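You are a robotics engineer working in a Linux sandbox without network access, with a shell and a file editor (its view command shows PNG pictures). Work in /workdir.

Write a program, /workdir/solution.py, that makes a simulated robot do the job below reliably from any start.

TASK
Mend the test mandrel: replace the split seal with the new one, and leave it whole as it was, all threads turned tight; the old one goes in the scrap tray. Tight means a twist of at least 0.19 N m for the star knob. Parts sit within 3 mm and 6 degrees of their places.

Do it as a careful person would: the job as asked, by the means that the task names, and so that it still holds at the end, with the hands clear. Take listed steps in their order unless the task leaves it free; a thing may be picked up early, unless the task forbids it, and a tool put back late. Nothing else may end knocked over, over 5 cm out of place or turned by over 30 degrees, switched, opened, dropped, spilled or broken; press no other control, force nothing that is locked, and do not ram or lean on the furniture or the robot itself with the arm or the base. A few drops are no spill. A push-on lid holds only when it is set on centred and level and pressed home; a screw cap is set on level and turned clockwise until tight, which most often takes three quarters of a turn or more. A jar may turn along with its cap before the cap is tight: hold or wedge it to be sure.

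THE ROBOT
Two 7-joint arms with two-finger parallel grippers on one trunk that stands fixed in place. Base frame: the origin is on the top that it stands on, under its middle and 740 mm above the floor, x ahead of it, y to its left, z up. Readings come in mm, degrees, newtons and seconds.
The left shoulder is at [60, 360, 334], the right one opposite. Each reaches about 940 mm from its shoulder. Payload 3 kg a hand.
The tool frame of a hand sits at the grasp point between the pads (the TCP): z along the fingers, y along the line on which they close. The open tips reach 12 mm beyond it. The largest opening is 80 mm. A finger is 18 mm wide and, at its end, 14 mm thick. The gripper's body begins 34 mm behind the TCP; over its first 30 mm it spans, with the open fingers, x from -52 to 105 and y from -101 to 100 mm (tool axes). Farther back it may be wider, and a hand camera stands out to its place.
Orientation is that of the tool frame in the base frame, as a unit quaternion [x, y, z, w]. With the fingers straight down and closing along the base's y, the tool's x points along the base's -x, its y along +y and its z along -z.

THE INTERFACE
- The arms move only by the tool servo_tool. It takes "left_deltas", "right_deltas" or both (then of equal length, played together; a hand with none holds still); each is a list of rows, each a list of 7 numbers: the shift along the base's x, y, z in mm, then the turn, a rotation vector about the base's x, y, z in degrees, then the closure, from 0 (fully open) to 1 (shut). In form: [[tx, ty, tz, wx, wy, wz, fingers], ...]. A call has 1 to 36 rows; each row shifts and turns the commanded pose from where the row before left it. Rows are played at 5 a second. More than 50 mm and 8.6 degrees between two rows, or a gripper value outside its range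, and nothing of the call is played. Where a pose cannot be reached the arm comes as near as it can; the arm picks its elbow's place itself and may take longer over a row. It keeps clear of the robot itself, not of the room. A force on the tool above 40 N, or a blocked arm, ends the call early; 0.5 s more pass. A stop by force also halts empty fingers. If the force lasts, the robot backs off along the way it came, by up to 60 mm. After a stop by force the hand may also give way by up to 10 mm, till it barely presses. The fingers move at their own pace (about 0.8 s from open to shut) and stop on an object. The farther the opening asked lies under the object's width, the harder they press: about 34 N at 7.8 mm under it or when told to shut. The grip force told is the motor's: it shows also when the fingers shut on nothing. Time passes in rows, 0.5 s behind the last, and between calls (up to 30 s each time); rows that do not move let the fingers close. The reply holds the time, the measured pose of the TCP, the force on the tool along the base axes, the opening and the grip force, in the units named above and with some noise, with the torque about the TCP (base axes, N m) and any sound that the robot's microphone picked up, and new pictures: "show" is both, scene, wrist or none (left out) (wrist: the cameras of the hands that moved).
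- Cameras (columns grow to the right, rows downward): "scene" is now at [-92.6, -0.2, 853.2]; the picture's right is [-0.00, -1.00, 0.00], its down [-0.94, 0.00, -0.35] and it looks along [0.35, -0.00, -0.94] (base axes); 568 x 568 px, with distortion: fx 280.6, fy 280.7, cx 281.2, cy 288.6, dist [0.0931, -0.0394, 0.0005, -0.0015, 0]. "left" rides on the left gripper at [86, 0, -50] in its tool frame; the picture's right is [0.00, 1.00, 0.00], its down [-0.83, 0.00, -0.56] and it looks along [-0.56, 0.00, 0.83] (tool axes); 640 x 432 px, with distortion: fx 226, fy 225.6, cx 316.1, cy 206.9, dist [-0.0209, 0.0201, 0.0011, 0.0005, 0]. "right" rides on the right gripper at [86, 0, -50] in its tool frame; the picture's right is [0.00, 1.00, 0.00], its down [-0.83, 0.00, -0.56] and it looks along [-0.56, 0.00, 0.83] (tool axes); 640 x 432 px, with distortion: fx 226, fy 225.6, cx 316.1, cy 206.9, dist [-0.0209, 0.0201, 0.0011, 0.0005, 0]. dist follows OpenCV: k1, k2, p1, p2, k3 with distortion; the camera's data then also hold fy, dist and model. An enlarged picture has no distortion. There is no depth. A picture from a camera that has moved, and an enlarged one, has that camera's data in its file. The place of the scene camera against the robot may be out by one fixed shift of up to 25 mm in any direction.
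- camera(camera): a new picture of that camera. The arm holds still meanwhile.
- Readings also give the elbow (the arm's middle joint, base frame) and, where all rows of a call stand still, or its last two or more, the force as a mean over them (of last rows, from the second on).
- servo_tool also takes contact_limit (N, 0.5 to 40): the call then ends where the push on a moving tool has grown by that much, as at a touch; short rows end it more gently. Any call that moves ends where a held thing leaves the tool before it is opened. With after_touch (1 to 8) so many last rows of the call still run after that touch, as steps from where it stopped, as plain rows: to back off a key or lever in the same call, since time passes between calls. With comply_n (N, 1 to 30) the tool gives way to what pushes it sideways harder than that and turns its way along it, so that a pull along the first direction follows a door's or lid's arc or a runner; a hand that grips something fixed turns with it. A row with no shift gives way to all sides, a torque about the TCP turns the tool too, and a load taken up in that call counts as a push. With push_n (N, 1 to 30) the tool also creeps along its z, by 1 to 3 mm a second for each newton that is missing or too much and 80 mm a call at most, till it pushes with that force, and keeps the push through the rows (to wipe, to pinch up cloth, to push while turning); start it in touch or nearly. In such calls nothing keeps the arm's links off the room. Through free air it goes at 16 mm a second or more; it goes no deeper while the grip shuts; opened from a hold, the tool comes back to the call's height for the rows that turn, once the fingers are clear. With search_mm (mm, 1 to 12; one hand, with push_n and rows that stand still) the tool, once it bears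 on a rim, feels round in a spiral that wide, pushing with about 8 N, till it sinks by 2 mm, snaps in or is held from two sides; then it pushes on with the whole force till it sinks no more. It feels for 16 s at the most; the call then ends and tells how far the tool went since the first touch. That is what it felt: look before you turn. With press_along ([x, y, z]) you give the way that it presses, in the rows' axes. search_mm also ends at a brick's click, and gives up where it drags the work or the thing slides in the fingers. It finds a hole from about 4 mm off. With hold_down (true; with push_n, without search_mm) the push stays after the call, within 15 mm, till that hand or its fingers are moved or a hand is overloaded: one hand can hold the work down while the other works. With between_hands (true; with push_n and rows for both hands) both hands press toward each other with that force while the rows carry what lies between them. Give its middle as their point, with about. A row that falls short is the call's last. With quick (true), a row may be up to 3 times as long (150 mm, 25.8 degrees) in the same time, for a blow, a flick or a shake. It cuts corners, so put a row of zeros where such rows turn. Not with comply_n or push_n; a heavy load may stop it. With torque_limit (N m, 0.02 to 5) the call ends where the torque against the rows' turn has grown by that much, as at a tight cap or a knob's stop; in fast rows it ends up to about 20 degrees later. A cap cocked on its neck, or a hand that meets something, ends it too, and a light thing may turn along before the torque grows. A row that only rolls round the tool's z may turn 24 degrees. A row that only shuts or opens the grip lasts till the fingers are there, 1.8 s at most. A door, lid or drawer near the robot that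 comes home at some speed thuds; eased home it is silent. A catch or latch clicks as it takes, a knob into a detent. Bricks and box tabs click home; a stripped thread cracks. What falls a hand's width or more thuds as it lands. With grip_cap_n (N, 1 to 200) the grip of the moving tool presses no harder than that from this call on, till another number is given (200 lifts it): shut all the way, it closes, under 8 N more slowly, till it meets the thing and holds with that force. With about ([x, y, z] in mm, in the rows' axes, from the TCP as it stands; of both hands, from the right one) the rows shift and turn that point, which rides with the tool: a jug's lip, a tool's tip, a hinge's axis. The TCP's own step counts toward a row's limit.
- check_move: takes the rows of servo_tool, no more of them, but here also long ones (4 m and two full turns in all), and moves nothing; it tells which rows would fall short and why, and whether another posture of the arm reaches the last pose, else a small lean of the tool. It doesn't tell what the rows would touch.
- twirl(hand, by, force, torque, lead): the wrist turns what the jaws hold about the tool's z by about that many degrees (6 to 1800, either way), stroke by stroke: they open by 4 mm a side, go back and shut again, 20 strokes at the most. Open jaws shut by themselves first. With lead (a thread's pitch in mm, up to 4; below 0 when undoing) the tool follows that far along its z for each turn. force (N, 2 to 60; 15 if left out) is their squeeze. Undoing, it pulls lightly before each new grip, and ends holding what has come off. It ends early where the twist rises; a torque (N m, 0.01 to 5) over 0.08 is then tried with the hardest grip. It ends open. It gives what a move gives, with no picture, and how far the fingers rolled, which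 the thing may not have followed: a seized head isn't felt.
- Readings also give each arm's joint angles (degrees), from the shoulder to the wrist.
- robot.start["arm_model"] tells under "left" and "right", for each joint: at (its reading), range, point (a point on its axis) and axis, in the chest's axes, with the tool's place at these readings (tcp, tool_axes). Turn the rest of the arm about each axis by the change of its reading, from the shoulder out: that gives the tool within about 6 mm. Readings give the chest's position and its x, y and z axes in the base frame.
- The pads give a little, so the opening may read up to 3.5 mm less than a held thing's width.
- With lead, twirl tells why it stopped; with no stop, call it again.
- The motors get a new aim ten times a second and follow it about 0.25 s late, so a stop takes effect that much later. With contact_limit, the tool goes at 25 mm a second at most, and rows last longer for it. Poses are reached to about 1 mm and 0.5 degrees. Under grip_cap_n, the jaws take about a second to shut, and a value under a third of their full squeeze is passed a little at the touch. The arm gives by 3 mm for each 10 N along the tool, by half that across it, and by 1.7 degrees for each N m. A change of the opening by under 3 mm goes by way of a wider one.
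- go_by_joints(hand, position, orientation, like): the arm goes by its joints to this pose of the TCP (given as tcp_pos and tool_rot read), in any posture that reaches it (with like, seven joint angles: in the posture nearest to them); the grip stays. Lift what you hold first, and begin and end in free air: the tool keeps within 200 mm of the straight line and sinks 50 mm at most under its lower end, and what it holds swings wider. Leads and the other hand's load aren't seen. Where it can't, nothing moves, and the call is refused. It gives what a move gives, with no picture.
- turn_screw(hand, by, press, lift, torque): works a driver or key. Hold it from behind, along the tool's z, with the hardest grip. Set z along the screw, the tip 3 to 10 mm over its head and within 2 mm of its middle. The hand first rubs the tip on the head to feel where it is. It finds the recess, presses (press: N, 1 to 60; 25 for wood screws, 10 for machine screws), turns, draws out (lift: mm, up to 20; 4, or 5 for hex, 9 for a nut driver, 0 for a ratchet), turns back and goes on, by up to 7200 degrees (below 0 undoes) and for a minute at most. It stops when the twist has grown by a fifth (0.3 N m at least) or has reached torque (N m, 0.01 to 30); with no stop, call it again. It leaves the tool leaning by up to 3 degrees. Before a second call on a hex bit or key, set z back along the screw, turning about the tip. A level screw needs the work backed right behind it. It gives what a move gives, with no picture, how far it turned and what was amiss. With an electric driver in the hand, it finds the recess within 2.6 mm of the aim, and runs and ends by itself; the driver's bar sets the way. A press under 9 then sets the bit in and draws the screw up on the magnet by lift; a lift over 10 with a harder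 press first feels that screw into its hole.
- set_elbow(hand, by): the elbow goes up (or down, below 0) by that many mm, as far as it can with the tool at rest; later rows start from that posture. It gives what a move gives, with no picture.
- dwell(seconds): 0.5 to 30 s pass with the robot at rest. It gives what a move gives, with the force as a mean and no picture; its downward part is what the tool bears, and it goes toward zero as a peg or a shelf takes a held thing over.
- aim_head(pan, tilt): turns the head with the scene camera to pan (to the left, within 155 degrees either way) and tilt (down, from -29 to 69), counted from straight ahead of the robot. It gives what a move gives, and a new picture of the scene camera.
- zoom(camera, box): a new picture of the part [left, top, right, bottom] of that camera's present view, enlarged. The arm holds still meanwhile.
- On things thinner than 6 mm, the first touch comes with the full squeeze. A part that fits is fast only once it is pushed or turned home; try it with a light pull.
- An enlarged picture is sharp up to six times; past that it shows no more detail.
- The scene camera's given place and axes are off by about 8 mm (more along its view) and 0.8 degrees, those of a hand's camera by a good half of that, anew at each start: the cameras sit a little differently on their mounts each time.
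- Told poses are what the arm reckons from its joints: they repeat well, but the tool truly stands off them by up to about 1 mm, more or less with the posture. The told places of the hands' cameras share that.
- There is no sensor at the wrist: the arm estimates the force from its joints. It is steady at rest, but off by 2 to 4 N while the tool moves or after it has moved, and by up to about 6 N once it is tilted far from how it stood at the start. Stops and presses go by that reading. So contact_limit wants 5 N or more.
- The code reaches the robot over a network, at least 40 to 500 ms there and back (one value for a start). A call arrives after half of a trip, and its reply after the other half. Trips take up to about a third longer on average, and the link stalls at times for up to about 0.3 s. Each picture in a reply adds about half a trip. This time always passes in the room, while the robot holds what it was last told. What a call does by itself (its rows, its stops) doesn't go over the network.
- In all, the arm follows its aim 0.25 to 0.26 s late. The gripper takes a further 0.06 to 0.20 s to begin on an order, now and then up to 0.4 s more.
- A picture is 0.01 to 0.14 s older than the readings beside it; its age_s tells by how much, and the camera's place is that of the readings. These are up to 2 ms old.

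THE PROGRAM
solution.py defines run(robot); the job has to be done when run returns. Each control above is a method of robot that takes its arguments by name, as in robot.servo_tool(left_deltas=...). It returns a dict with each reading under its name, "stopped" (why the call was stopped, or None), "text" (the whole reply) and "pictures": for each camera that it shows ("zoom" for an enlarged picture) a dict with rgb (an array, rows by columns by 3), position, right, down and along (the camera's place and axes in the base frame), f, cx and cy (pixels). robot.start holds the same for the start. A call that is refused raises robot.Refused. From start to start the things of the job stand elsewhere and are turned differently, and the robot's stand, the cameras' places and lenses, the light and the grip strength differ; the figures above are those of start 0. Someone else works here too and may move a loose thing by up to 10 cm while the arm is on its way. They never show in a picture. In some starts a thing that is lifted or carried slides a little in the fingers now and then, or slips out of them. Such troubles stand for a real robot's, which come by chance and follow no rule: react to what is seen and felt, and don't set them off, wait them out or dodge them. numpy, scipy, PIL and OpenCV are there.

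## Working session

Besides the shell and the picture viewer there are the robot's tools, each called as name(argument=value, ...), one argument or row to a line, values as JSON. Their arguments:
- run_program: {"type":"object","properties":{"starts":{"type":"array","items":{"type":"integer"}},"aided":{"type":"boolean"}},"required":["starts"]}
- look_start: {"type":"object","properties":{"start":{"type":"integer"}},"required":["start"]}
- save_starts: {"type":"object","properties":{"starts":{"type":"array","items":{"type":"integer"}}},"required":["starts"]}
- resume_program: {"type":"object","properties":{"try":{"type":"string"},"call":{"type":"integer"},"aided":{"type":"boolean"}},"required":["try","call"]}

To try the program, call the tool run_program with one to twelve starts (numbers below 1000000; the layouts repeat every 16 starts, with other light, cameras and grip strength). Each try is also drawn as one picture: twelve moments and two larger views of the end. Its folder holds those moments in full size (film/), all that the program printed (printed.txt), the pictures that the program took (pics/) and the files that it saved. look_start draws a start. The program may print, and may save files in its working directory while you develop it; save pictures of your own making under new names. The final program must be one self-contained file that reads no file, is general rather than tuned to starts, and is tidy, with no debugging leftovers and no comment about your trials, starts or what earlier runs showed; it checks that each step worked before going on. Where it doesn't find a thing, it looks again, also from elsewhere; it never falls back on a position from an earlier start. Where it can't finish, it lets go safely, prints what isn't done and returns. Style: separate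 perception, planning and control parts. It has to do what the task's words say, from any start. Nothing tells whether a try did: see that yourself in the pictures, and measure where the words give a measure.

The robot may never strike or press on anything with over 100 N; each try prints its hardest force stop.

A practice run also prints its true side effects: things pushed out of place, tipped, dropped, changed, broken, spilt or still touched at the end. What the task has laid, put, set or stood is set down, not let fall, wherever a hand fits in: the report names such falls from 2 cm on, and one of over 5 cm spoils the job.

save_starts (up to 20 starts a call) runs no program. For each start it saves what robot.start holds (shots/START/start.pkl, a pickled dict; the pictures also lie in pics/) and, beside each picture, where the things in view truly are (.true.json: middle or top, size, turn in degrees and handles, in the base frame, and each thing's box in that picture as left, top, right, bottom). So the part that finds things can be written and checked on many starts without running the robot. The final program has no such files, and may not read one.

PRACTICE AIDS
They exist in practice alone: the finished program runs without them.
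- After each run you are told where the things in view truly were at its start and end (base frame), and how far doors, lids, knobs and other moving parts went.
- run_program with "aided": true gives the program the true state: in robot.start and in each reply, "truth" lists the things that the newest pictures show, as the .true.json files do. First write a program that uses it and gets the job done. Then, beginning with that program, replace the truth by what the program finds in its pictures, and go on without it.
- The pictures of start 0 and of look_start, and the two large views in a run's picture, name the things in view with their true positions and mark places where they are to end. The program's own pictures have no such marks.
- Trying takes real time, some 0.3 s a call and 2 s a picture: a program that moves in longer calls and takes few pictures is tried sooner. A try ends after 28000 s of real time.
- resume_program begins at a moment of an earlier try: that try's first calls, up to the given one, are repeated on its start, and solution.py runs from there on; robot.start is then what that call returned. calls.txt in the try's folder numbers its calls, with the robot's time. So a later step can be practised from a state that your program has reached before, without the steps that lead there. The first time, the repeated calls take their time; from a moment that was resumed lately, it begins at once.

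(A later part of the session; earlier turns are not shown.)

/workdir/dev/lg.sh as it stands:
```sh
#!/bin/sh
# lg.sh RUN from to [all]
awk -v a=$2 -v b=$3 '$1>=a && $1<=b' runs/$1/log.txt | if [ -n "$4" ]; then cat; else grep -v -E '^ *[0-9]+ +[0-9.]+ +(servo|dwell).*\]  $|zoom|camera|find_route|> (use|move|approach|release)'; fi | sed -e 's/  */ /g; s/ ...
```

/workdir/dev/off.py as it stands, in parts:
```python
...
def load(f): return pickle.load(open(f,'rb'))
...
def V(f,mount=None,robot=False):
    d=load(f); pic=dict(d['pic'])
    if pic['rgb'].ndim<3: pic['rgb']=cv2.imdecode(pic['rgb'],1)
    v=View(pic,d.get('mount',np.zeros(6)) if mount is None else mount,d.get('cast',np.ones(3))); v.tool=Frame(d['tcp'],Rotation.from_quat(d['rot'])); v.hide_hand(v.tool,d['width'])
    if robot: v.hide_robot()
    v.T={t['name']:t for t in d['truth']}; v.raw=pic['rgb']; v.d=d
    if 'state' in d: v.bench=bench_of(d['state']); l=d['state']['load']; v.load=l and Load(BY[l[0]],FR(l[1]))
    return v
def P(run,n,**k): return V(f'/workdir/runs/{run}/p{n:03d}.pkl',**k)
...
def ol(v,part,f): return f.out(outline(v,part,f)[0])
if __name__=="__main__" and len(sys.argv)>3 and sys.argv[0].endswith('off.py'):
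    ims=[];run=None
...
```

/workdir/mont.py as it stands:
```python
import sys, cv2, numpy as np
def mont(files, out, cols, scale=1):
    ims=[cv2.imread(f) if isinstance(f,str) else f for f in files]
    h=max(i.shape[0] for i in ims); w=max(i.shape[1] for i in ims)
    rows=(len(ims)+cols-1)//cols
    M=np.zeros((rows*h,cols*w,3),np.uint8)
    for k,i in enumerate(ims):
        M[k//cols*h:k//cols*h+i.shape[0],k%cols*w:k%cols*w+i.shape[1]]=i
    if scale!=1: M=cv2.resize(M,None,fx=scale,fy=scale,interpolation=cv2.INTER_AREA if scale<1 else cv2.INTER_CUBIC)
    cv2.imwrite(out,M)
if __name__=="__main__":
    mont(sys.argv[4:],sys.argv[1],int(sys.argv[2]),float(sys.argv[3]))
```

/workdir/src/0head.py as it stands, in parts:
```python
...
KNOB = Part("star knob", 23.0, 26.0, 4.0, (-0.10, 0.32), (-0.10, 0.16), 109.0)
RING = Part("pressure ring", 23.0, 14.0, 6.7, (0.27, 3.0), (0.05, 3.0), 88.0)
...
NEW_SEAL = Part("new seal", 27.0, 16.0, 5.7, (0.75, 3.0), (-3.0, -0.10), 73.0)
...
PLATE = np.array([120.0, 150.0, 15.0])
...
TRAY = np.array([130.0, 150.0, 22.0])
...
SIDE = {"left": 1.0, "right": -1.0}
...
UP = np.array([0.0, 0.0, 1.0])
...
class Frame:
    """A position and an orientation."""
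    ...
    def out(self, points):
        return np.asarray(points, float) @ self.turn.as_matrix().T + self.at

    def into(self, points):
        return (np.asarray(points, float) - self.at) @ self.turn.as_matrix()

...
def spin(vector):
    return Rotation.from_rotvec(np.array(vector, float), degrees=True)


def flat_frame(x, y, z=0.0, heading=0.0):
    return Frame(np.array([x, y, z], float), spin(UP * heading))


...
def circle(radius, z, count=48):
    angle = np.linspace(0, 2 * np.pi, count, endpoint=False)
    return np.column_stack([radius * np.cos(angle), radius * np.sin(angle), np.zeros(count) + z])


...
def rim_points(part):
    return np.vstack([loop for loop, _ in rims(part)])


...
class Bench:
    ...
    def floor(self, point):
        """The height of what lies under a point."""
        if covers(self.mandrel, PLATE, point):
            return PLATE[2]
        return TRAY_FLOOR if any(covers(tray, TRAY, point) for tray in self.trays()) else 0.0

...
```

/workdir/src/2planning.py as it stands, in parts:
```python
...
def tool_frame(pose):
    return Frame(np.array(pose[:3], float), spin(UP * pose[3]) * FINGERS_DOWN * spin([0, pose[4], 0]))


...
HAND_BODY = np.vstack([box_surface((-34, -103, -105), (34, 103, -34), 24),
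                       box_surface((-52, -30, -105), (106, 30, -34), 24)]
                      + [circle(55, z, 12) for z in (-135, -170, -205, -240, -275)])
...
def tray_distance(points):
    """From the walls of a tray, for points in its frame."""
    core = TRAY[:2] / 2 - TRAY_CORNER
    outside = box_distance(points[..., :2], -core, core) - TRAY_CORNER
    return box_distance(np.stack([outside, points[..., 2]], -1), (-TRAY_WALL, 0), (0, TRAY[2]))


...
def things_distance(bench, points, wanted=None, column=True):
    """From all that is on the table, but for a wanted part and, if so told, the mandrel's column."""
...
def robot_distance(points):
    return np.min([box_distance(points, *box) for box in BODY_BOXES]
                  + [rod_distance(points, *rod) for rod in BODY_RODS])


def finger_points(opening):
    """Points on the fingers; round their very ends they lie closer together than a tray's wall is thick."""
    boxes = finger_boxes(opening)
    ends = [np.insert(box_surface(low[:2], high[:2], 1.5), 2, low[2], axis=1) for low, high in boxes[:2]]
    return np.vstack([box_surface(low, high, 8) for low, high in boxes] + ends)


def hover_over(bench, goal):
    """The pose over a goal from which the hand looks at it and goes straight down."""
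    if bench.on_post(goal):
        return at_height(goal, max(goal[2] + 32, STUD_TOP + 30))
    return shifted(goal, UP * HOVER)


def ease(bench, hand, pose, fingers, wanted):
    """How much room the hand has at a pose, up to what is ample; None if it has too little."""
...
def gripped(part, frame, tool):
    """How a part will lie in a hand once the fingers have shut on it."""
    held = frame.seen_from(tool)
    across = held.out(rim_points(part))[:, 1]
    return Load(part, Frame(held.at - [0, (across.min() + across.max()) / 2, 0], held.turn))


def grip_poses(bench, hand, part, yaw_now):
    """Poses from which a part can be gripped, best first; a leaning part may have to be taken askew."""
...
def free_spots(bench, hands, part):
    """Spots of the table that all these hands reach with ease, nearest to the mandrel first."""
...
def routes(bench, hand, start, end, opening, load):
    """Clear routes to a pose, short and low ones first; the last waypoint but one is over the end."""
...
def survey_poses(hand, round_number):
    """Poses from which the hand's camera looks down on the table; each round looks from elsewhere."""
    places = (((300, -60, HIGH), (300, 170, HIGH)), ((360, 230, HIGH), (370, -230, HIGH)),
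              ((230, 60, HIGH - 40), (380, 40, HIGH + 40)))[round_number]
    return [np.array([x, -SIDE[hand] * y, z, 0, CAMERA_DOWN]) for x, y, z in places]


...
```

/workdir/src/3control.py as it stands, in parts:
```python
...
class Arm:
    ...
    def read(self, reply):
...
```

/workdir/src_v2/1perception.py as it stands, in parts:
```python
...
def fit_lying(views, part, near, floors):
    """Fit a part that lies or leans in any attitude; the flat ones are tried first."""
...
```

View /workdir/pics/m.png

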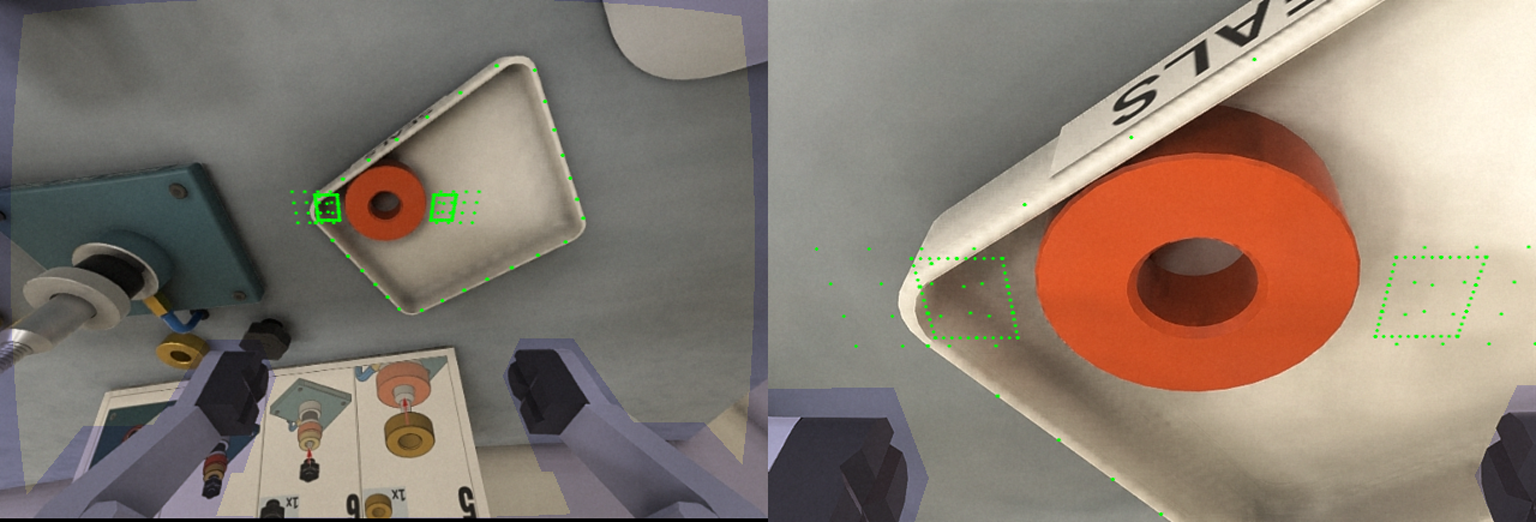

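```bash
cd /workdir; cat > /tmp/a.py <<'E'
exec(open('dev/off.py').read())
import re,os
for run in ('022_start24','023_start24','022_start11','023_start11','023_start29','022_start13'):
    L=open(f'runs/{run}/log.txt').read().split('\n'); on=False
    for l in L:
        if '= approach (new seal' in l: on=True; n=int(l.split()[0]); v=P(run,n)
        if on and "contact_limit': 8" in l:
            on=False
            m=re.findall(r'\[([^\]]*)\]',l); p=np.array(m[0].split(),float); e=np.array(m[1].split(),float)
            g=np.array([p[0],p[1],17.7,e[0],0]); t=v.bench.seal_tray
            fp=tool_frame(g).out(finger_points(60.7))
            tt=None
            for k in range(n,0,-1):
                if os.path.exists(f'runs/{run}/p{k:03d}.pkl'):
                    T={x['name']:x for x in load(f'runs/{run}/p{k:03d}.pkl')['truth']}
                    if 'seal tray' in T: tt=T['seal tray']; break
            print(run,n,p,e,'TOUCH' if 'stopped' in l else '', 'clear %.1f'%tray_distance(t.into(fp)).min(), t.at[:2],round(t.heading,1), t.into(v.bench.parts[NEW_SEAL].at)[:2], tt and (tt['centre'],tt.get('turn'),tt.get('size')))
E
python3 /tmp/a.py; python3 - <<'E'
import json,glob
for s in (8,24,11,27,13,10,14):
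    for f in glob.glob(f'/workdir/shots/{s}/pics/*true.json'):
        d=json.load(open(f)); d=d if isinstance(d,list) else d.get('things',d)
        for t in d:
            if t['name'] in('seal tray',): print(s,t)
E
```

```text
022_start24 127 [177.2 173.7  34.4] [-7.6 -0.3  0.1] TOUCH clear -0.4 [190.8 214.4] 28.3 [-32.08 -29.49] ([193.0, 216.0, 11.0], None, [150.0, 130.0, 22.0])
022_start24 138 [176.8 173.6  34.5] [-7.1  0.3 -0.1] TOUCH clear -0.1 [190.8 214.8] 28.3 [-32.29 -29.59] ([193.0, 216.0, 11.0], None, [150.0, 130.0, 22.0])
022_start24 160 [177.  173.5  34.5] [-7.3  0.4  0.1] TOUCH clear -0.5 [190.8 214. ] 28.3 [-32.01 -29.67] ([193.0, 215.0, 11.0], None, [150.0, 130.0, 22.0])
022_start24 182 [176.3 173.3  34.2] [-7.5 -0.1 -0.4] TOUCH clear 0.4 [191.2 214. ] 28.3 [-32.27 -29.69] ([193.0, 215.0, 11.0], None, [150.0, 130.0, 22.0])
022_start24 204 [176.5 173.3  34.7] [-7.6 -0.4  0.1] TOUCH clear 0.2 [190.8 214. ] 28.3 [-32.19 -29.64] ([193.0, 215.0, 11.0], None, [150.0, 130.0, 22.0])
022_start24 223 [175.9 172.2  34.4] [-7.3 -0.  -0.1] TOUCH clear 0.0 [190.8 214. ] 28.3 [-31.95 -29.66] ([193.0, 215.0, 11.0], None, [150.0, 130.0, 22.0])
023_start24 129 [177.  174.2  34.6] [-7.2 -0.1  0.1] TOUCH clear -0.2 [191.2 214.8] 28.3 [-32.46 -29.63] ([193.0, 216.0, 11.0], None, [150.0, 130.0, 22.0])
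023_start24 142 [175.6 173.1  34.1] [-7.2  0.1 -0.4] TOUCH clear 0.5 [190.8 214. ] 28.0 [-32.16 -29.6 ] ([192.0, 215.0, 11.0], None, [150.0, 130.0, 22.0])
023_start24 164 [176.4 173.2  34.5] [-7.1 -0.2 -0.2] TOUCH clear 0.0 [190.8 214. ] 28.3 [-32.54 -29.42] ([192.0, 215.0, 11.0], None, [150.0, 130.0, 22.0])
023_start24 186 [176.3 173.2  34.3] [-7.3 -0.  -0.2] TOUCH clear -0.3 [190.4 213.6] 28.3 [-31.95 -29.45] ([192.0, 215.0, 11.0], None, [150.0, 130.0, 22.0])
023_start24 208 [176.4 172.8  34.6] [-7.2  0.1 -0. ] TOUCH clear -0.2 [190.4 213.6] 28.3 [-32.   -29.57] ([192.0, 215.0, 11.0], None, [150.0, 130.0, 22.0])
023_start24 228 [175.9 173.   34.3] [-7.  0.  0.] TOUCH clear -0.0 [190.4 213.6] 28.3 [-32.13 -29.67] ([192.0, 215.0, 11.0], None, [150.0, 130.0, 22.0])
022_start11 194 [ 81.4 184.3  34.2] [73.2 -0.3  0.4] TOUCH clear -0.5 [122.8 177. ] 28.0 [-32.8   25.21] ([124.0, 179.0, 11.0], None, [150.0, 130.0, 22.0])
022_start11 254 [ 81.3 185.4  35.6] [ 72.6 -10.    0.6] TOUCH clear -0.5 [123.2 177.8] 27.9 [-33.23  25.41] ([124.0, 180.0, 11.0], None, [150.0, 130.0, 22.0])
023_start11 124 [ 81.1 184.2  18.1] [52.6  0.2  0.1]  clear 1.5 [123.2 176.6] 27.9 [-33.05  25.28] ([124.0, 179.0, 11.0], None, [150.0, 130.0, 22.0])
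023_start29 129 [214.9 326.   17. ] [167.4  -0.2   0. ]  clear 7.8 [252.8 335.8] -15.3 [-34.44 -18.58] ([252.0, 336.0, 11.0], None, [150.0, 130.0, 22.0])
022_start13 126 [213.1 326.2  16.8] [167.5   0.    0.1]  clear 7.7 [251.6 334.4] -15.4 [-34.7  -18.18] ([252.0, 336.0, 11.0], None, [150.0, 130.0, 22.0])
13 {'name': 'seal tray', 'centre': [252.0, 336.0, 11.0], 'size': [150.0, 130.0, 22.0], 'yaw': -105.0, 'tilt': 0, 'foot_top_z': [0.0, 22.0], 'box': [53, 251, 151, 330]}
13 {'name': 'seal tray', 'centre': [252.0, 336.0, 11.0], 'size': [150.0, 130.0, 22.0], 'yaw': -105.0, 'tilt': 0, 'foot_top_z': [0.0, 22.0], 'box': [568, -43, 662, -9]}
13 {'name': 'seal tray', 'centre': [252.0, 336.0, 11.0], 'size': [150.0, 130.0, 22.0], 'yaw': -105.0, 'tilt': 0, 'foot_top_z': [0.0, 22.0], 'box': [202, -20, 329, 52]}
10 {'name': 'seal tray', 'centre': [266.0, 290.0, 11.0], 'size': [150.0, 130.0, 22.0], 'yaw': -117.0, 'tilt': 0, 'foot_top_z': [0.0, 22.0], 'box': [158, 270, 217, 319]}
10 {'name': 'seal tray', 'centre': [266.0, 290.0, 11.0], 'size': [150.0, 130.0, 22.0], 'yaw': -117.0, 'tilt': 0, 'foot_top_z': [0.0, 22.0], 'box': [532, -42, 656, 19]}
10 {'name': 'seal tray', 'centre': [266.0, 290.0, 11.0], 'size': [150.0, 130.0, 22.0], 'yaw': -117.0, 'tilt': 0, 'foot_top_z': [0.0, 22.0], 'box': [259, -19, 381, 40]}
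14 {'name': 'seal tray', 'centre': [268.0, 251.0, 11.0], 'size': [150.0, 130.0, 22.0], 'yaw': -53.0, 'tilt': 0, 'foot_top_z': [0.0, 22.0], 'box': [68, 183, 191, 298]}
14 {'name': 'seal tray', 'centre': [268.0, 251.0, 11.0], 'size': [150.0, 130.0, 22.0], 'yaw': -53.0, 'tilt': 0, 'foot_top_z': [0.0, 22.0]}
14 {'name': 'seal tray', 'centre': [268.0, 251.0, 11.0], 'size': [150.0, 130.0, 22.0], 'yaw': -53.0, 'tilt': 0, 'foot_top_z': [0.0, 22.0], 'box': [239, -19, 368, 53]}
```

```bash
cd /workdir; n=$(grep "> screw_on" runs/023_start11/log.txt | head -1 | awk '{print $1}'); W=230 dev/lg.sh 023_start11 $n $((n+90)) | grep -v -E "find_(tray|leaflet|part)" | head -90
```

```text
 229 557.2 > screw_on ()
 229 557.2 > lower_onto_post (118.50)
 232 562.3 = sight_axis () [196.4 -20.6 0. ] 
 233 562.3 = fit_held (star knob) (<[1.2 -0.4 4.8] tilt 159.4 head 140>, 0.99) world <[195.8 -22.3 150.8] tilt 0.2 head 156> TRUE [195.0, -22.0, 151.0] tilt 0
 239 569.6 servo r 9 {'cl': 7} [194.5 -18.4 121.8] [118.3 20.5 -0. ] F [0. 0.1 -0.4] Tz 0.06 w 44.8 34.2 q [54 1 19 152 -22 44 -27] stopped in row 9 (right hand): TOUCH
 240 593.1 twirl r 0 {'by': 360, 'force': 25, 'lead': 1.5, 'torque': 0.30400000000000005} [192. -17.1 122.2] [179.6 10.6 18.1] F [-0.3 0. -0.6] Tz 0.0 w 0.0 4.1 q [50 2 24 152 -22 44 -86] the grip shut on nothing ['heard: thud', '
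 242 596.6 twirl r 0 {'by': 360, 'force': 25, 'lead': 1.5, 'torque': 0.30400000000000005} [194.2 -17.9 122.5] [179.7 0. 0. ] F [-0.8 -0.1 -1.1] Tz 0.01 w 0.0 3.8 q [52 -4 18 162 4 22 -114] the jaws are shut, and hold nothing ['fin
 244 599.5 twirl r 0 {'by': 360, 'force': 25, 'lead': 1.5, 'torque': 0.30400000000000005} [194.7 -18.9 122.7] [179.7 0. 0. ] F [-1.1 -0.4 -1. ] Tz -0.03 w 0.0 4.6 q [52 -4 18 162 4 22 -114] the jaws are shut, and hold nothing ['fi
 246 602.3 twirl r 0 {'by': 360, 'force': 25, 'lead': 1.5, 'torque': 0.30400000000000005} [194. -18.1 122.4] [179.7 0. 0. ] F [-1.2 -0.8 -1.1] Tz 0.05 w 0.0 4.6 q [52 -4 18 162 4 22 -114] the jaws are shut, and hold nothing ['fing
 248 605.2 twirl r 0 {'by': 360, 'force': 25, 'lead': 1.5, 'torque': 0.30400000000000005} [194.6 -18.7 122.4] [179.7 0. 0. ] F [-0.9 -0.4 -0.6] Tz 0.06 w 0.0 4.2 q [52 -4 18 162 4 22 -114] the jaws are shut, and hold nothing ['fin
 250 608.0 twirl r 0 {'by': 360, 'force': 25, 'lead': 1.5, 'torque': 0.30400000000000005} [194.6 -18.7 122.4] [179.7 0. 0. ] F [-0.6 -0.4 -0.6] Tz 0.07 w 0.0 4.1 q [52 -4 18 162 4 22 -114] the jaws are shut, and hold nothing ['fin
 252 610.9 twirl r 0 {'by': 360, 'force': 25, 'lead': 1.5, 'torque': 0.30400000000000005} [194.1 -18.1 122.6] [179.7 0. 0. ] F [-0.7 -0.3 -1. ] Tz 0.07 w 0.0 4.2 q [52 -4 18 162 4 22 -114] the jaws are shut, and hold nothing ['fin
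 254 613.8 twirl r 0 {'by': 360, 'force': 25, 'lead': 1.5, 'torque': 0.30400000000000005} [194.9 -18.5 122.5] [179.7 0. 0. ] F [0.4 -0.1 -1. ] Tz 0.01 w 0.0 4.2 q [52 -4 18 162 3 22 -114] the jaws are shut, and hold nothing ['fing
 256 616.6 twirl r 0 {'by': 360, 'force': 25, 'lead': 1.5, 'torque': 0.30400000000000005} [194.9 -18.5 122.5] [179.7 0. 0. ] F [0.6 0. -0.9] Tz 0.01 w 0.0 4.4 q [52 -4 18 162 3 22 -114] the jaws are shut, and hold nothing ['finger
 258 619.5 twirl r 0 {'by': 360, 'force': 25, 'lead': 1.5, 'torque': 0.30400000000000005} [194.9 -18.5 122.5] [179.7 0. 0. ] F [0.3 0. -1.1] Tz 0.03 w 0.0 4.1 q [52 -4 18 162 3 22 -114] the jaws are shut, and hold nothing ['finger
 260 622.4 twirl r 0 {'by': 360, 'force': 25, 'lead': 1.5, 'torque': 0.30400000000000005} [193.6 -17.9 122.4] [179.7 0. 0. ] F [0.5 -0.1 -1. ] Tz -0.05 w 0.0 4.6 q [52 -4 18 162 4 22 -114] the jaws are shut, and hold nothing ['fin
 262 625.2 twirl r 0 {'by': 360, 'force': 25, 'lead': 1.5, 'torque': 0.30400000000000005} [194.7 -18.3 122.2] [179.7 0. 0. ] F [0.4 -0.4 -0.9] Tz -0.15 w 0.0 4.6 q [52 -4 18 162 4 22 -114] the jaws are shut, and hold nothing ['fin
 263 626.0 ! screw_on the star knob does not get tight
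 263 626.0 ! move the star knob does not get tight
 263 626.0 > back_off ()
 266 630.0 > pick (star knob, [195.2 -20.6 109. ])
 270 633.6 = fit_on_post (star knob) (<[197.2 -18.4 108.9] tilt 0.0 head -13>, 0.10) TRUE [111.0, -15.0, 20.0] tilt 158
 273 637.3 = fit_on_post (star knob) (<[200.5 -18.7 120.2] tilt 16.9 head 3>, 0.31) TRUE [111.0, -15.0, 20.0] tilt 158
 275 641.2 ! approach the star knob is not where it was
 275 641.2 ! pick the star knob is not where it was
 275 641.2 ! move the star knob is not where it was
 275 641.2 > back_off ()
 276 642.3 > withdraw ()
 279 648.5 go_by r 0 {'like': [55.0, 0.0, 0.0, 90.0, 0.0, 90.0, 0.0]} [378.1 95.1 525. ] [55.1 0. -0.3] F [-0.3 -0.8 -0.3] Tz -0.1 w 79.8 0.0 q [47 0 8 90 0 90 0] 
 280 651.5 > survey (())
 287 659.6 = fit_on_post (star knob) (<[199.7 -23.8 109.2] tilt 0.0 head 2>, 0.20) TRUE [111.0, -15.0, 20.0] tilt 158
 290 663.3 = fit_on_post (star knob) (<[191.1 -21.2 102.2] tilt 7.8 head 11>, 0.24) TRUE [111.0, -15.0, 20.0] tilt 158
 296 671.5 = fit_lying (star knob) (<[122.4 -18.4 24.2] tilt 119.1 head -95>, 0.75) TRUE [111.0, -15.0, 20.0] tilt 158
 297 671.5 = fit_lying (star knob) (<[-66.1 234.8 19.5] tilt 72.8 head -151>, 0.51) TRUE [111.0, -15.0, 20.0] tilt 158
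 298 671.5 = fit_lying (star knob) (<[610.9 132.4 20.7] tilt 77.0 head -165>, 0.61) TRUE [111.0, -15.0, 20.0] tilt 158
 299 671.5 = fit_lying (star knob) (<[56.5 -0.8 20.8] tilt 64.9 head -103>, 0.55) TRUE [111.0, -15.0, 20.0] tilt 158
 303 682.2 = fit_lying (star knob) (<[116.6 -17.4 20. ] tilt 151.4 head -101>, 0.75) TRUE [111.0, -15.0, 20.0] tilt 158
 304 682.2 = fit_lying (star knob) (<[38.5 34.4 17.5] tilt 47.4 head -49>, 0.43) TRUE [111.0, -15.0, 20.0] tilt 158
 308 688.4 = fit_lying (star knob) (<[112.6 -19.5 13. ] tilt 180.0 head -30>, 0.50) TRUE [111.0, -15.0, 20.0] tilt 158
 309 688.4 = fit_lying (star knob) (<[49.4 37.2 13. ] tilt 0.0 head 30>, 0.20) TRUE [111.0, -15.0, 20.0] tilt 158
 313 696.3 = fit_lying (star knob) (<[-69.1 134.5 17.6] tilt 43.9 head 108>, 0.46) TRUE [111.0, -15.0, 20.0] tilt 158
 314 696.3 = fit_lying (star knob) (<[113.9 -16.4 18.3] tilt 157.9 head 33>, 0.79) TRUE [111.0, -15.0, 20.0] tilt 158
 315 696.3 = fit_lying (star knob) (<[56.2 8.1 22.4] tilt 79.1 head -73>, 0.37) TRUE [111.0, -15.0, 20.0] tilt 158
 319 705.5 = fit_lying (star knob) (<[115.6 -15.6 13. ] tilt 0.0 head 30>, 0.69) TRUE [111.0, -15.0, 20.0] tilt 158
```

```bash
cd /workdir; W=250 dev/lg.sh 023_start17 67 100 all | grep -v -E "find_(tray|leaflet|part)|camera" | head -40; echo; W=250 dev/lg.sh 023_start11 319 345 all | grep -v -E "find_(tray|leaflet|part)|camera" | head -24; grep -h "twirl r.*'by': 360" -B1 runs/02[23]*/log.txt | grep "limit': 7" | sed 's/  */ /g' | cut -d']' -f2
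```

```text
 67 296.6 servo r 18 [263.6 20.8 145.4] [43. 0.3 0.2] F [1.8 -0.4 0.5] Tz 0.1 w 0.0 28.0 q [20 1 42 150 -1 29 19] stopped in row 14 (right hand): the held thing left the tool; the commanded pose is now the measured one ['heard: thud']
 67 296.6 ! lay_down the right arm was stopped: stopped in row 14 (right hand): the held thing left the tool; the commanded pose is now the measured one
 67 296.6 ! move the right arm was stopped: stopped in row 14 (right hand): the held thing left the tool; the commanded pose is now the measured one
 67 296.6 > back_off ()
 68 297.6 dwell r 0 {'seconds': 0.5} [263.5 20.9 145.3] [43. 0.3 0.2] F [2.1 -1. 1.2] Tz 0.12 w 0.0 28.2 q [20 1 42 150 -1 29 19] 
 69 299.2 servo r 1 [263.5 20.9 145.2] [43. 0.3 0.2] F [2.2 -1.3 1.2] Tz 0.11 w 79.7 0.0 q [20 1 42 150 -1 29 19] 
 69 299.2 > move (pressure ring, method)
 71 302.4 servo r 13 [195.5 80.7 165.7] [122.8 0.2 0.1] F [1. -1.4 0.1] Tz -0.11 w 79.7 0.0 q [24 3 48 144 -4 34 -47] 
 72 302.4 = fit_on_post (pressure ring) (<[200.6 73.8 89. ] tilt 0.0 head -11>, 0.00) TRUE [285.0, 40.0, 7.0] tilt 0
 74 305.8 servo r 12 [195.7 80.1 164.9] [-167.1 0.1 -0.2] F [2.5 0.1 -1.4] Tz 0.14 w 79.7 0.0 q [21 3 51 145 -4 33 -117] 
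 75 305.8 = fit_on_post (pressure ring) (<[207.6 83.2 93.2] tilt 0.0 head -5>, 0.00) TRUE [285.0, 40.0, 7.0] tilt 0
 77 309.3 servo r 12 [195.6 79.8 165.3] [122.5 0. -0.2] F [1. 1.3 1.4] Tz -0.06 w 79.7 0.0 q [25 2 48 145 -4 33 -47] 
 79 313.8 servo r 19 [299.6 -60.8 400.2] [-0.2 33.8 -0.2] F [0.9 0. -1.1] Tz 0.02 w 79.7 0.1 q [5 -18 31 124 27 101 30] 
 81 313.8 = fit_lying (pressure ring) (<[286.8 39.1 10.8] tilt 10.8 head 178>, 0.98) TRUE [285.0, 40.0, 7.0] tilt 0
 81 313.8 > pick (pressure ring, [195.9 80.4 88. ])
 81 313.8 > use (right)
 81 313.8 > approach (pressure ring)
 81 313.8 ! find_route the right hand finds no way to its goal
 81 313.8 ! approach the right hand finds no way to its goal
 81 313.8 > use (left)
 81 313.8 > withdraw ()
 82 319.6 go_by r 0 {'like': [55.0, 0.0, 0.0, 90.0, 0.0, 90.0, 0.0]} [377.9 94. 525.3] [54.8 -0. -0.2] F [1.9 -0.6 -0.2] Tz -0.01 w 79.7 0.2 q [48 0 7 90 0 90 0] 
 83 323.2 servo r 15 [503.9 -359.6 616.1] [0.3 -0.1 -0. ] F [2.5 0.5 0.6] Tz -0.14 w 79.7 0.0 q [30 -17 -24 92 -7 103 6] 
 84 325.3 go_by r 0 {'like': [70.0, 0.0, -70.0, 58.0, 0.0, 122.0, 0.0]} [512.7 -360.3 716.3] [-0.1 -0.1 -0.1] F [0.7 -0.6 1.5] Tz -0.08 w 79.7 0.1 q [58 0 -58 58 0 122 0] 
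 85 327.8 go_by l 0 {'like': [55.0, 0.0, 0.0, 90.0, 0.0, 90.0, 0.0]} [378.1 -94.4 525.1] [-55. 0.1 0.1] F [0.4 -0.7 1.3] Tz 0.0 w 79.9 0.1 q [75 0 -20 90 0 90 0] 
 86 330.7 servo l 12 [299.3 60.3 400.2] [0.3 33.8 0.1] F [-1.8 -2. 2.1] Tz 0.0 w 79.9 0.0 q [67 -17 -24 125 16 95 43] 
 88 333.4 servo l 10 [195.5 81.1 164.4] [-24. -0.1 0. ] F [-1.5 0.9 2.5] Tz -0.06 w 79.9 0.0 q [69 -23 -6 172 -4 31 43] 
 91 339.3 servo l 26 [196.3 81.1 164.1] [156. 0.1 -0.2] F [-0.4 -0.5 0.9] Tz -0.06 w 79.9 0.1 q [99 -28 -44 170 -34 36 -117] 
 94 342.8 servo l 14 [195.8 81.3 164.3] [-113.8 -0. -0.2] F [-0.8 -0.5 0. ] Tz 0.11 w 79.9 0.1 q [84 -25 -26 171 -20 33 -37] 
 95 342.8 = calibrate (split seal) ([3.9 1.9 -0.8 -0.1 -0.3 0.1], <[196.1 80.6 0. ] tilt 0.0 head 0>) TRUE [195.0, 80.0, 73.0] tilt 0
 95 342.8 > approach (pressure ring)
 95 342.8 ! find_route the left hand finds no way to its goal
 95 342.8 ! approach the left hand finds no way to its goal
 95 342.8 ! pick the left hand finds no way to its goal
 95 342.8 ! move the left hand finds no way to its goal
 95 342.8 > back_off ()
 96 345.4 dwell r 0 {'seconds': 0.5} [512.5 -360.6 716.2] [-0.1 -0. -0.1] F [0.7 0.6 -0.3] Tz -0.05 w 79.7 0.0 q [58 0 -58 58 0 122 0] 
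 96 345.4 > withdraw ()
 98 349.6 servo l 18 [299.8 60.3 400.2] [0.3 33.9 0.1] F [-3.5 -0.7 1.9] Tz -0.08 w 79.9 0.1 q [67 -17 -24 125 16 95 43] 
 99 351.4 go_by l 0 {'like': [55.0, 0.0, 0.0, 90.0, 0.0, 90.0, 0.0]} [378.3 -94.5 525.1] [-55.2 0.1 0.2] F [-2.1 -0.6 1.5] Tz 0.0 w 79.9 0.0 q [58 0 -3 90 0 90 0] 

 319 705.5 = fit_lying (star knob) (<[115.6 -15.6 13. ] tilt 0.0 head 30>, 0.69) TRUE [111.0, -15.0, 20.0] tilt 158
 320 705.5 = fit_lying (star knob) (<[-153.9 298.8 13. ] tilt 180.0 head 5>, 0.27) TRUE [111.0, -15.0, 20.0] tilt 158
 321 705.5 = fit_lying (star knob) (<[108. -284.1 13. ] tilt 0.0 head -30>, 0.17) TRUE [111.0, -15.0, 20.0] tilt 158
 322 705.5 = fit_lying (star knob) (<[45.5 32.9 13. ] tilt 0.0 head -10>, 0.27) TRUE [111.0, -15.0, 20.0] tilt 158
 324 716.4 servo r 5 [380.1 40.4 440.4] [0.1 34.1 0.3] F [-0.5 0.6 1.4] Tz -0.04 w 79.8 0.0 q [36 7 6 94 22 105 43] 
 326 716.4 = fit_lying (star knob) (<[111.5 -16.9 18.2] tilt 157.9 head 91>, 0.77) TRUE [111.0, -15.0, 20.0] tilt 158
 327 716.4 = fit_lying (star knob) (<[17.1 -600.6 17.6] tilt 39.5 head 23>, 0.62) TRUE [111.0, -15.0, 20.0] tilt 158
 328 716.4 = fit_lying (star knob) (<[483.9 -605.6 17.5] tilt 34.8 head 12>, 0.61) TRUE [111.0, -15.0, 20.0] tilt 158
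 328 716.4 > pick (star knob, [195.2 -20.6 109. ])
 328 716.4 > use (left)
 328 716.4 > withdraw ()
 330 724.3 servo r 4 [299.7 -59.8 399.6] [-0.1 34.1 0.3] F [-0.1 -0.2 0.9] Tz -0.17 w 79.8 0.1 q [34 -15 4 125 22 98 36] 
 331 726.1 go_by r 0 {'like': [55.0, 0.0, 0.0, 90.0, 0.0, 90.0, 0.0]} [377.7 94.9 525.6] [55. 0.1 -0.2] F [0. 0.7 0. ] Tz -0.19 w 79.8 0.0 q [46 0 10 90 0 90 0] 
 332 729.8 servo r 15 [503.7 -361.3 616.4] [-0.1 -0.2 0.3] F [0.5 0. 0.1] Tz -0.11 w 79.8 0.1 q [19 -16 -15 93 -4 102 4] 
 333 732.0 go_by r 0 {'like': [70.0, 0.0, -70.0, 58.0, 0.0, 122.0, 0.0]} [512.3 -360.2 716.1] [0.1 -0. 0.1] F [0.5 -0.9 -1. ] Tz -0.04 w 79.8 0.2 q [62 0 -62 58 0 122 0] 
 334 734.3 go_by l 0 {'like': [55.0, 0.0, 0.0, 90.0, 0.0, 90.0, 0.0]} [377.7 -94.4 525.6] [-55.2 0. 0. ] F [-0.6 -0.7 -2.7] Tz 0.07 w 80.0 0.1 q [76 0 -21 90 0 90 0] 
 335 737.3 servo l 12 [300.5 60.6 399.7] [0.3 33.9 0.1] F [-0.1 -0.4 -1.9] Tz -0.19 w 80.0 0.1 q [68 -17 -26 125 16 95 43] 
 335 737.3 > use (left)
 335 737.3 > approach (star knob)
 335 737.3 ! find_route the left hand finds no way to its goal
 335 737.3 ! approach the left hand finds no way to its goal
 335 737.3 > use (right)
 335 737.3 > withdraw ()
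 336 740.1 go_by l 0 {'like': [55.0, 0.0, 0.0, 90.0, 0.0, 90.0, 0.0]} [378.2 -93.6 526. ] [-54.9 0. -0.2] F [0.2 -2. -0.6] Tz -0.09 w 80.0 0.1 q [55 0 0 90 0 90 0] 
 [123. 0.2 0.1
 [122.8 -0.2 -0.1
 [122.8 -0.4 0.4
 [122.7 -0.1 0.1
 [123.1 0.1 0.1
 [120.8 -0.2 -0.1
 [120.7 -0.2 -0.1
 [118.3 20.5 -0. 
 [123.1 -0.1 0.1
 [122.8 -0.3 0.3
 [125.7 -0.2 -0. 
 [122.8 0.3 0.1
 [123.2 -0.8 0.2
```

```bash
cd /workdir; cat > /tmp/a.py <<'E'
exec(open('dev/off.py').read())
for run,n,part,f in (('023_start17',81,RING,flat_frame(285,40,7)),('023_start11',326,KNOB,None)):
    v=P(run,n); b=v.bench
    if f is None: f,s=fit_lying([v],part,np.array([111,-15,20.]),[0,15.]); print(f.at,f.axis,s)
    b.parts[part]=f; print(b.leaflet.at,b.leaflet.heading)
    for h in SIDE:
        g=grip_poses(b,h,part,0); print(run,h,len(g))
        for p in g[:8]:
            print('  ',p,round(ease(b,h,p,finger_points(part.opening),part),1),len(list(routes(b,h,survey_poses(h,0)[0],hover_over(b,p),80,None))))
E
python3 /tmp/a.py; grep "fit_lying (pressure" runs/023_start17/log.txt | cut -c1-150; python3 dev/off.py 3 0.8 023_start17 80 81 023_start11 326
```

```text
[351.2  20.7   0. ] -7.9
023_start17 left 1
   [ 285.     40.     14.88 -214.89   10.  ] 11.9 10
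023_start17 right 1
   [285.    40.    14.88 145.64  10.  ] 11.9 10
[116.52 -14.46  26.6 ] [ 0.3  -0.13 -0.95] 0.7052631578947368
[ 357.  -120.2    0. ] -11.2
023_start11 left 5
   [118.19 -15.2   25.31  -5.84 -10.  ] -1.1 10
   [118.19 -15.2   25.31  12.16 -10.  ] -3.8 10
   [ 118.19  -15.2    29.31 -185.84   32.  ] -1.9 10
   [ 118.19  -15.2    29.31 -167.84   32.  ] -2.1 10
   [ 118.19  -15.2    29.31 -203.84   32.  ] -3.0 10
023_start11 right 5
   [118.19 -15.2   25.31  -5.84 -10.  ] -1.1 10
   [118.19 -15.2   25.31  12.16 -10.  ] -3.8 10
   [118.19 -15.2   29.31 156.16  32.  ] -3.0 10
   [118.19 -15.2   29.31 174.16  32.  ] -1.9 10
   [118.19 -15.2   29.31 192.16  32.  ] -2.1 10
  81  313.8 = fit_lying (pressure ring) (<[286.8  39.1  10.8] tilt 10.8 head 178>, 0.98)  TRUE [285.0, 40.0, 7.0] tilt 0
 116  373.4 = fit_lying (pressure ring) (<[286.5  43.2   7. ] tilt 0.0 head -17>, 0.98)  TRUE [285.0, 40.0, 7.0] tilt 0
 145  426.8 = fit_lying (pressure ring) (<[286.5  43.4   7. ] tilt 0.0 head -0>, 1.00)  TRUE [285.0, 40.0, 7.0] tilt 0
 174  481.4 = fit_lying (pressure ring) (<[286.2  43.4   7. ] tilt 0.0 head -34>, 0.99)  TRUE [285.0, 40.0, 7.0] tilt 0
 203  537.6 = fit_lying (pressure ring) (<[286.1  43.4   7. ] tilt 0.0 head -17>, 1.00)  TRUE [285.0, 40.0, 7.0] tilt 0
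```

View /workdir/pics/m.png

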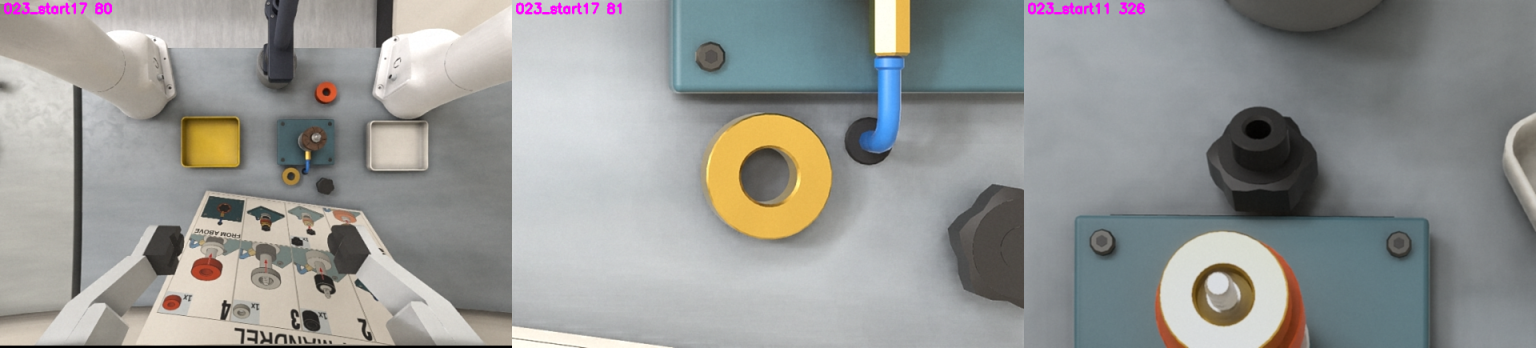

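```bash
cd /workdir; cat > dev/cov.py <<'E'
exec(open('dev/off.py').read())
from multiprocessing import Pool
cnt=int(sys.argv[1]); modes=sys.argv[2].split(',')
def one(a):
    k,mode=a
    rng=np.random.default_rng(k)
    part={'lean':KNOB,'knob':KNOB,'seal':NEW_SEAL,'ring':RING}[mode]
    m=b.mandrel.at
    b.parts={p:b.mandrel*flat_frame(0,0,p.seat) for p in (NEW_SEAL,RING) if p.seat<part.seat}
    for p in (KNOB,RING):
        if p.seat>part.seat: b.parts[p]=flat_frame(*next(free_spots(b,['right'],p))[:2],p.height/2)
    while True:
        p=m+np.array([rng.uniform(-150,170),rng.uniform(-170,170),0]); 
        turn=spin(UP*rng.uniform(0,360))*spin([47 if mode=='lean' else 0,0,0])
        p[2]=b.floor(p)-turn.apply(rim_points(part))[:,2].min()
        f=Frame(p,turn)
        pts=f.out(rim_points(part))+UP*0.01
        if things_distance(b,pts)>-TOL*(b.floor(p)==4) and robot_distance(pts)>0: break
    b.parts[part]=f; best=0
    for h in ('right','left'):
        g=grip_poses(b,h,part,0)
        if g: best=max(best,2 if gripped(part,f,tool_frame(g[0])).askew else 3)
        if best==3: break
    if best==0 and 'strokes' in globals(): best=int(any(strokes(b,h,part,0) for h in ('right','left')))
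    return p,best
TOL=0
ims=[]
for run,n in zip(sys.argv[3::2],sys.argv[4::2]):
  b=P(run,int(n)).bench
  for mode in modes:
    t=time.time()
    with Pool(2) as p: R=p.map(one,[(k,mode) for k in range(cnt)])
    print(run,mode,np.bincount([r[1] for r in R]),round(time.time()-t))
    im=np.full((440,500,3),255,np.uint8); q=lambda p:(int(250-p[1]+b.mandrel.at[1]),int(p[0]+20))
    for fr,size in ((b.mandrel,PLATE),(b.scrap_tray,TRAY),(b.seal_tray,TRAY)):
        if fr: cv2.polylines(im,[np.array([q(fr.out(size*[x,y,0])) for x,y in ((-.5,-.5),(.5,-.5),(.5,.5),(-.5,.5))])],True,(0,0,0))
    cv2.line(im,q(b.leaflet.out([0,-210,0])),q(b.leaflet.out([0,210,0])),(0,0,0),2); cv2.circle(im,q([0,0]),55,(0,0,0))
    for p,k in R: cv2.circle(im,q(p),4,[(0,0,255),(255,0,0),(0,200,255),(0,160,0)][k],-1)
    cv2.putText(im,mode,(4,16),0,.6,(0,0,0)); ims.append(im)
mont(ims,'pics/m.png',len(modes),1)
E
sed -i 's/if __name__=="__main__" and len/if __name__=="__main__" and len/' dev/off.py
python3 - <<'E'
exec(open('/workdir/dev/off.py').read())
import cProfile,pstats
b=P('023_start17',81).bench; b.parts[RING]=flat_frame(285,40,7)
print(len(HAND_BODY),len(finger_points(53)))
cProfile.run("grip_poses(b,'right',RING,0)",'/tmp/p'); pstats.Stats('/tmp/p').sort_stats('cumtime').print_stats(12)
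for r in sorted(glob.glob('/workdir/runs/02[23]*')):
    f=sorted(glob.glob(r+'/p*.pkl'))[12]; b=V(f).bench; print(r[-11:],f[-7:-4],b.mandrel.at[1].round(),b.leaflet.at,round(b.leaflet.heading))
E
```

```text
292 312
Wed Dec 23 18:46:17 2026    /tmp/p

         670905 function calls in 1.303 seconds

   Ordered by: cumulative time
   List reduced from 121 to 12 due to restriction <12>

   ncalls  tottime  percall  cumtime  percall filename:lineno(function)
        1    0.000    0.000    1.303    1.303 {built-in method builtins.exec}
        1    0.000    0.000    1.303    1.303 <string>:1(<module>)
        1    0.005    0.005    1.303    1.303 <string>:947(grip_poses)
        1    0.001    0.001    1.182    1.182 <string>:911(best_poses)
      427    0.005    0.000    1.180    0.003 <string>:899(ease)
      854    0.029    0.000    0.777    0.001 <string>:864(things_distance)
     5978    0.116    0.000    0.618    0.000 <string>:845(rod_distance)
    13237    0.174    0.000    0.512    0.000 <string>:840(box_distance)
    45263    0.041    0.000    0.420    0.000 <string>:129(norm)
    62349    0.335    0.000    0.335    0.000 {method 'reduce' of 'numpy.ufunc' objects}
      427    0.005    0.000    0.331    0.001 <string>:880(robot_distance)


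022_start11 071 -21.0 [ 357.  -120.2    0. ] -11
022_start13 067 79.0 [386.2 167.    0. ] 1
022_start17 075 80.0 [351.2  19.5   0. ] -8
022_start19 068 81.0 [379.2  75.3   0. ] 9
/022_start2 068 79.0 [406.  203.7   0. ] -4
022_start21 069 81.0 [383.9 137.4   0. ] 0
022_start23 068 80.0 [334.9  86.9   0. ] 12
022_start24 067 -20.0 [368.7  17.1   0. ] 4
022_start26 068 31.0 [296.4 -35.5   0. ] 0
022_start30 069 31.0 [383.8 -30.8   0. ] -1
023_start11 068 -20.0 [ 357.  -120.2    0. ] -11
023_start15 069 81.0 [364.  89.   0.] -3
023_start17 072 80.0 [351.2  20.7   0. ] -8
/023_start2 067 79.0 [406.  204.9   0. ] -4
023_start22 071 181.0 [312.7 274.3   0. ] 8
023_start24 069 -20.0 [368.7  17.1   0. ] 4
023_start29 070 80.0 [388.5 170.1   0. ] 2
/023_start9 070 80.0 [368.7 188.5   0. ] -3
```

```bash
cd /workdir; OMP_NUM_THREADS=1 python3 dev/cov.py 100 ring,seal,lean 023_start17 72 022_start26 68
```

```text
023_start17 ring [ 3  0  0 97] 43
023_start17 seal [ 1  0  0 99] 50
023_start17 lean [ 0  0 30 70] 48
022_start26 ring [ 6  0  0 94] 38
022_start26 seal [ 3  0  0 97] 46
022_start26 lean [ 2  0 24 74] 53
```

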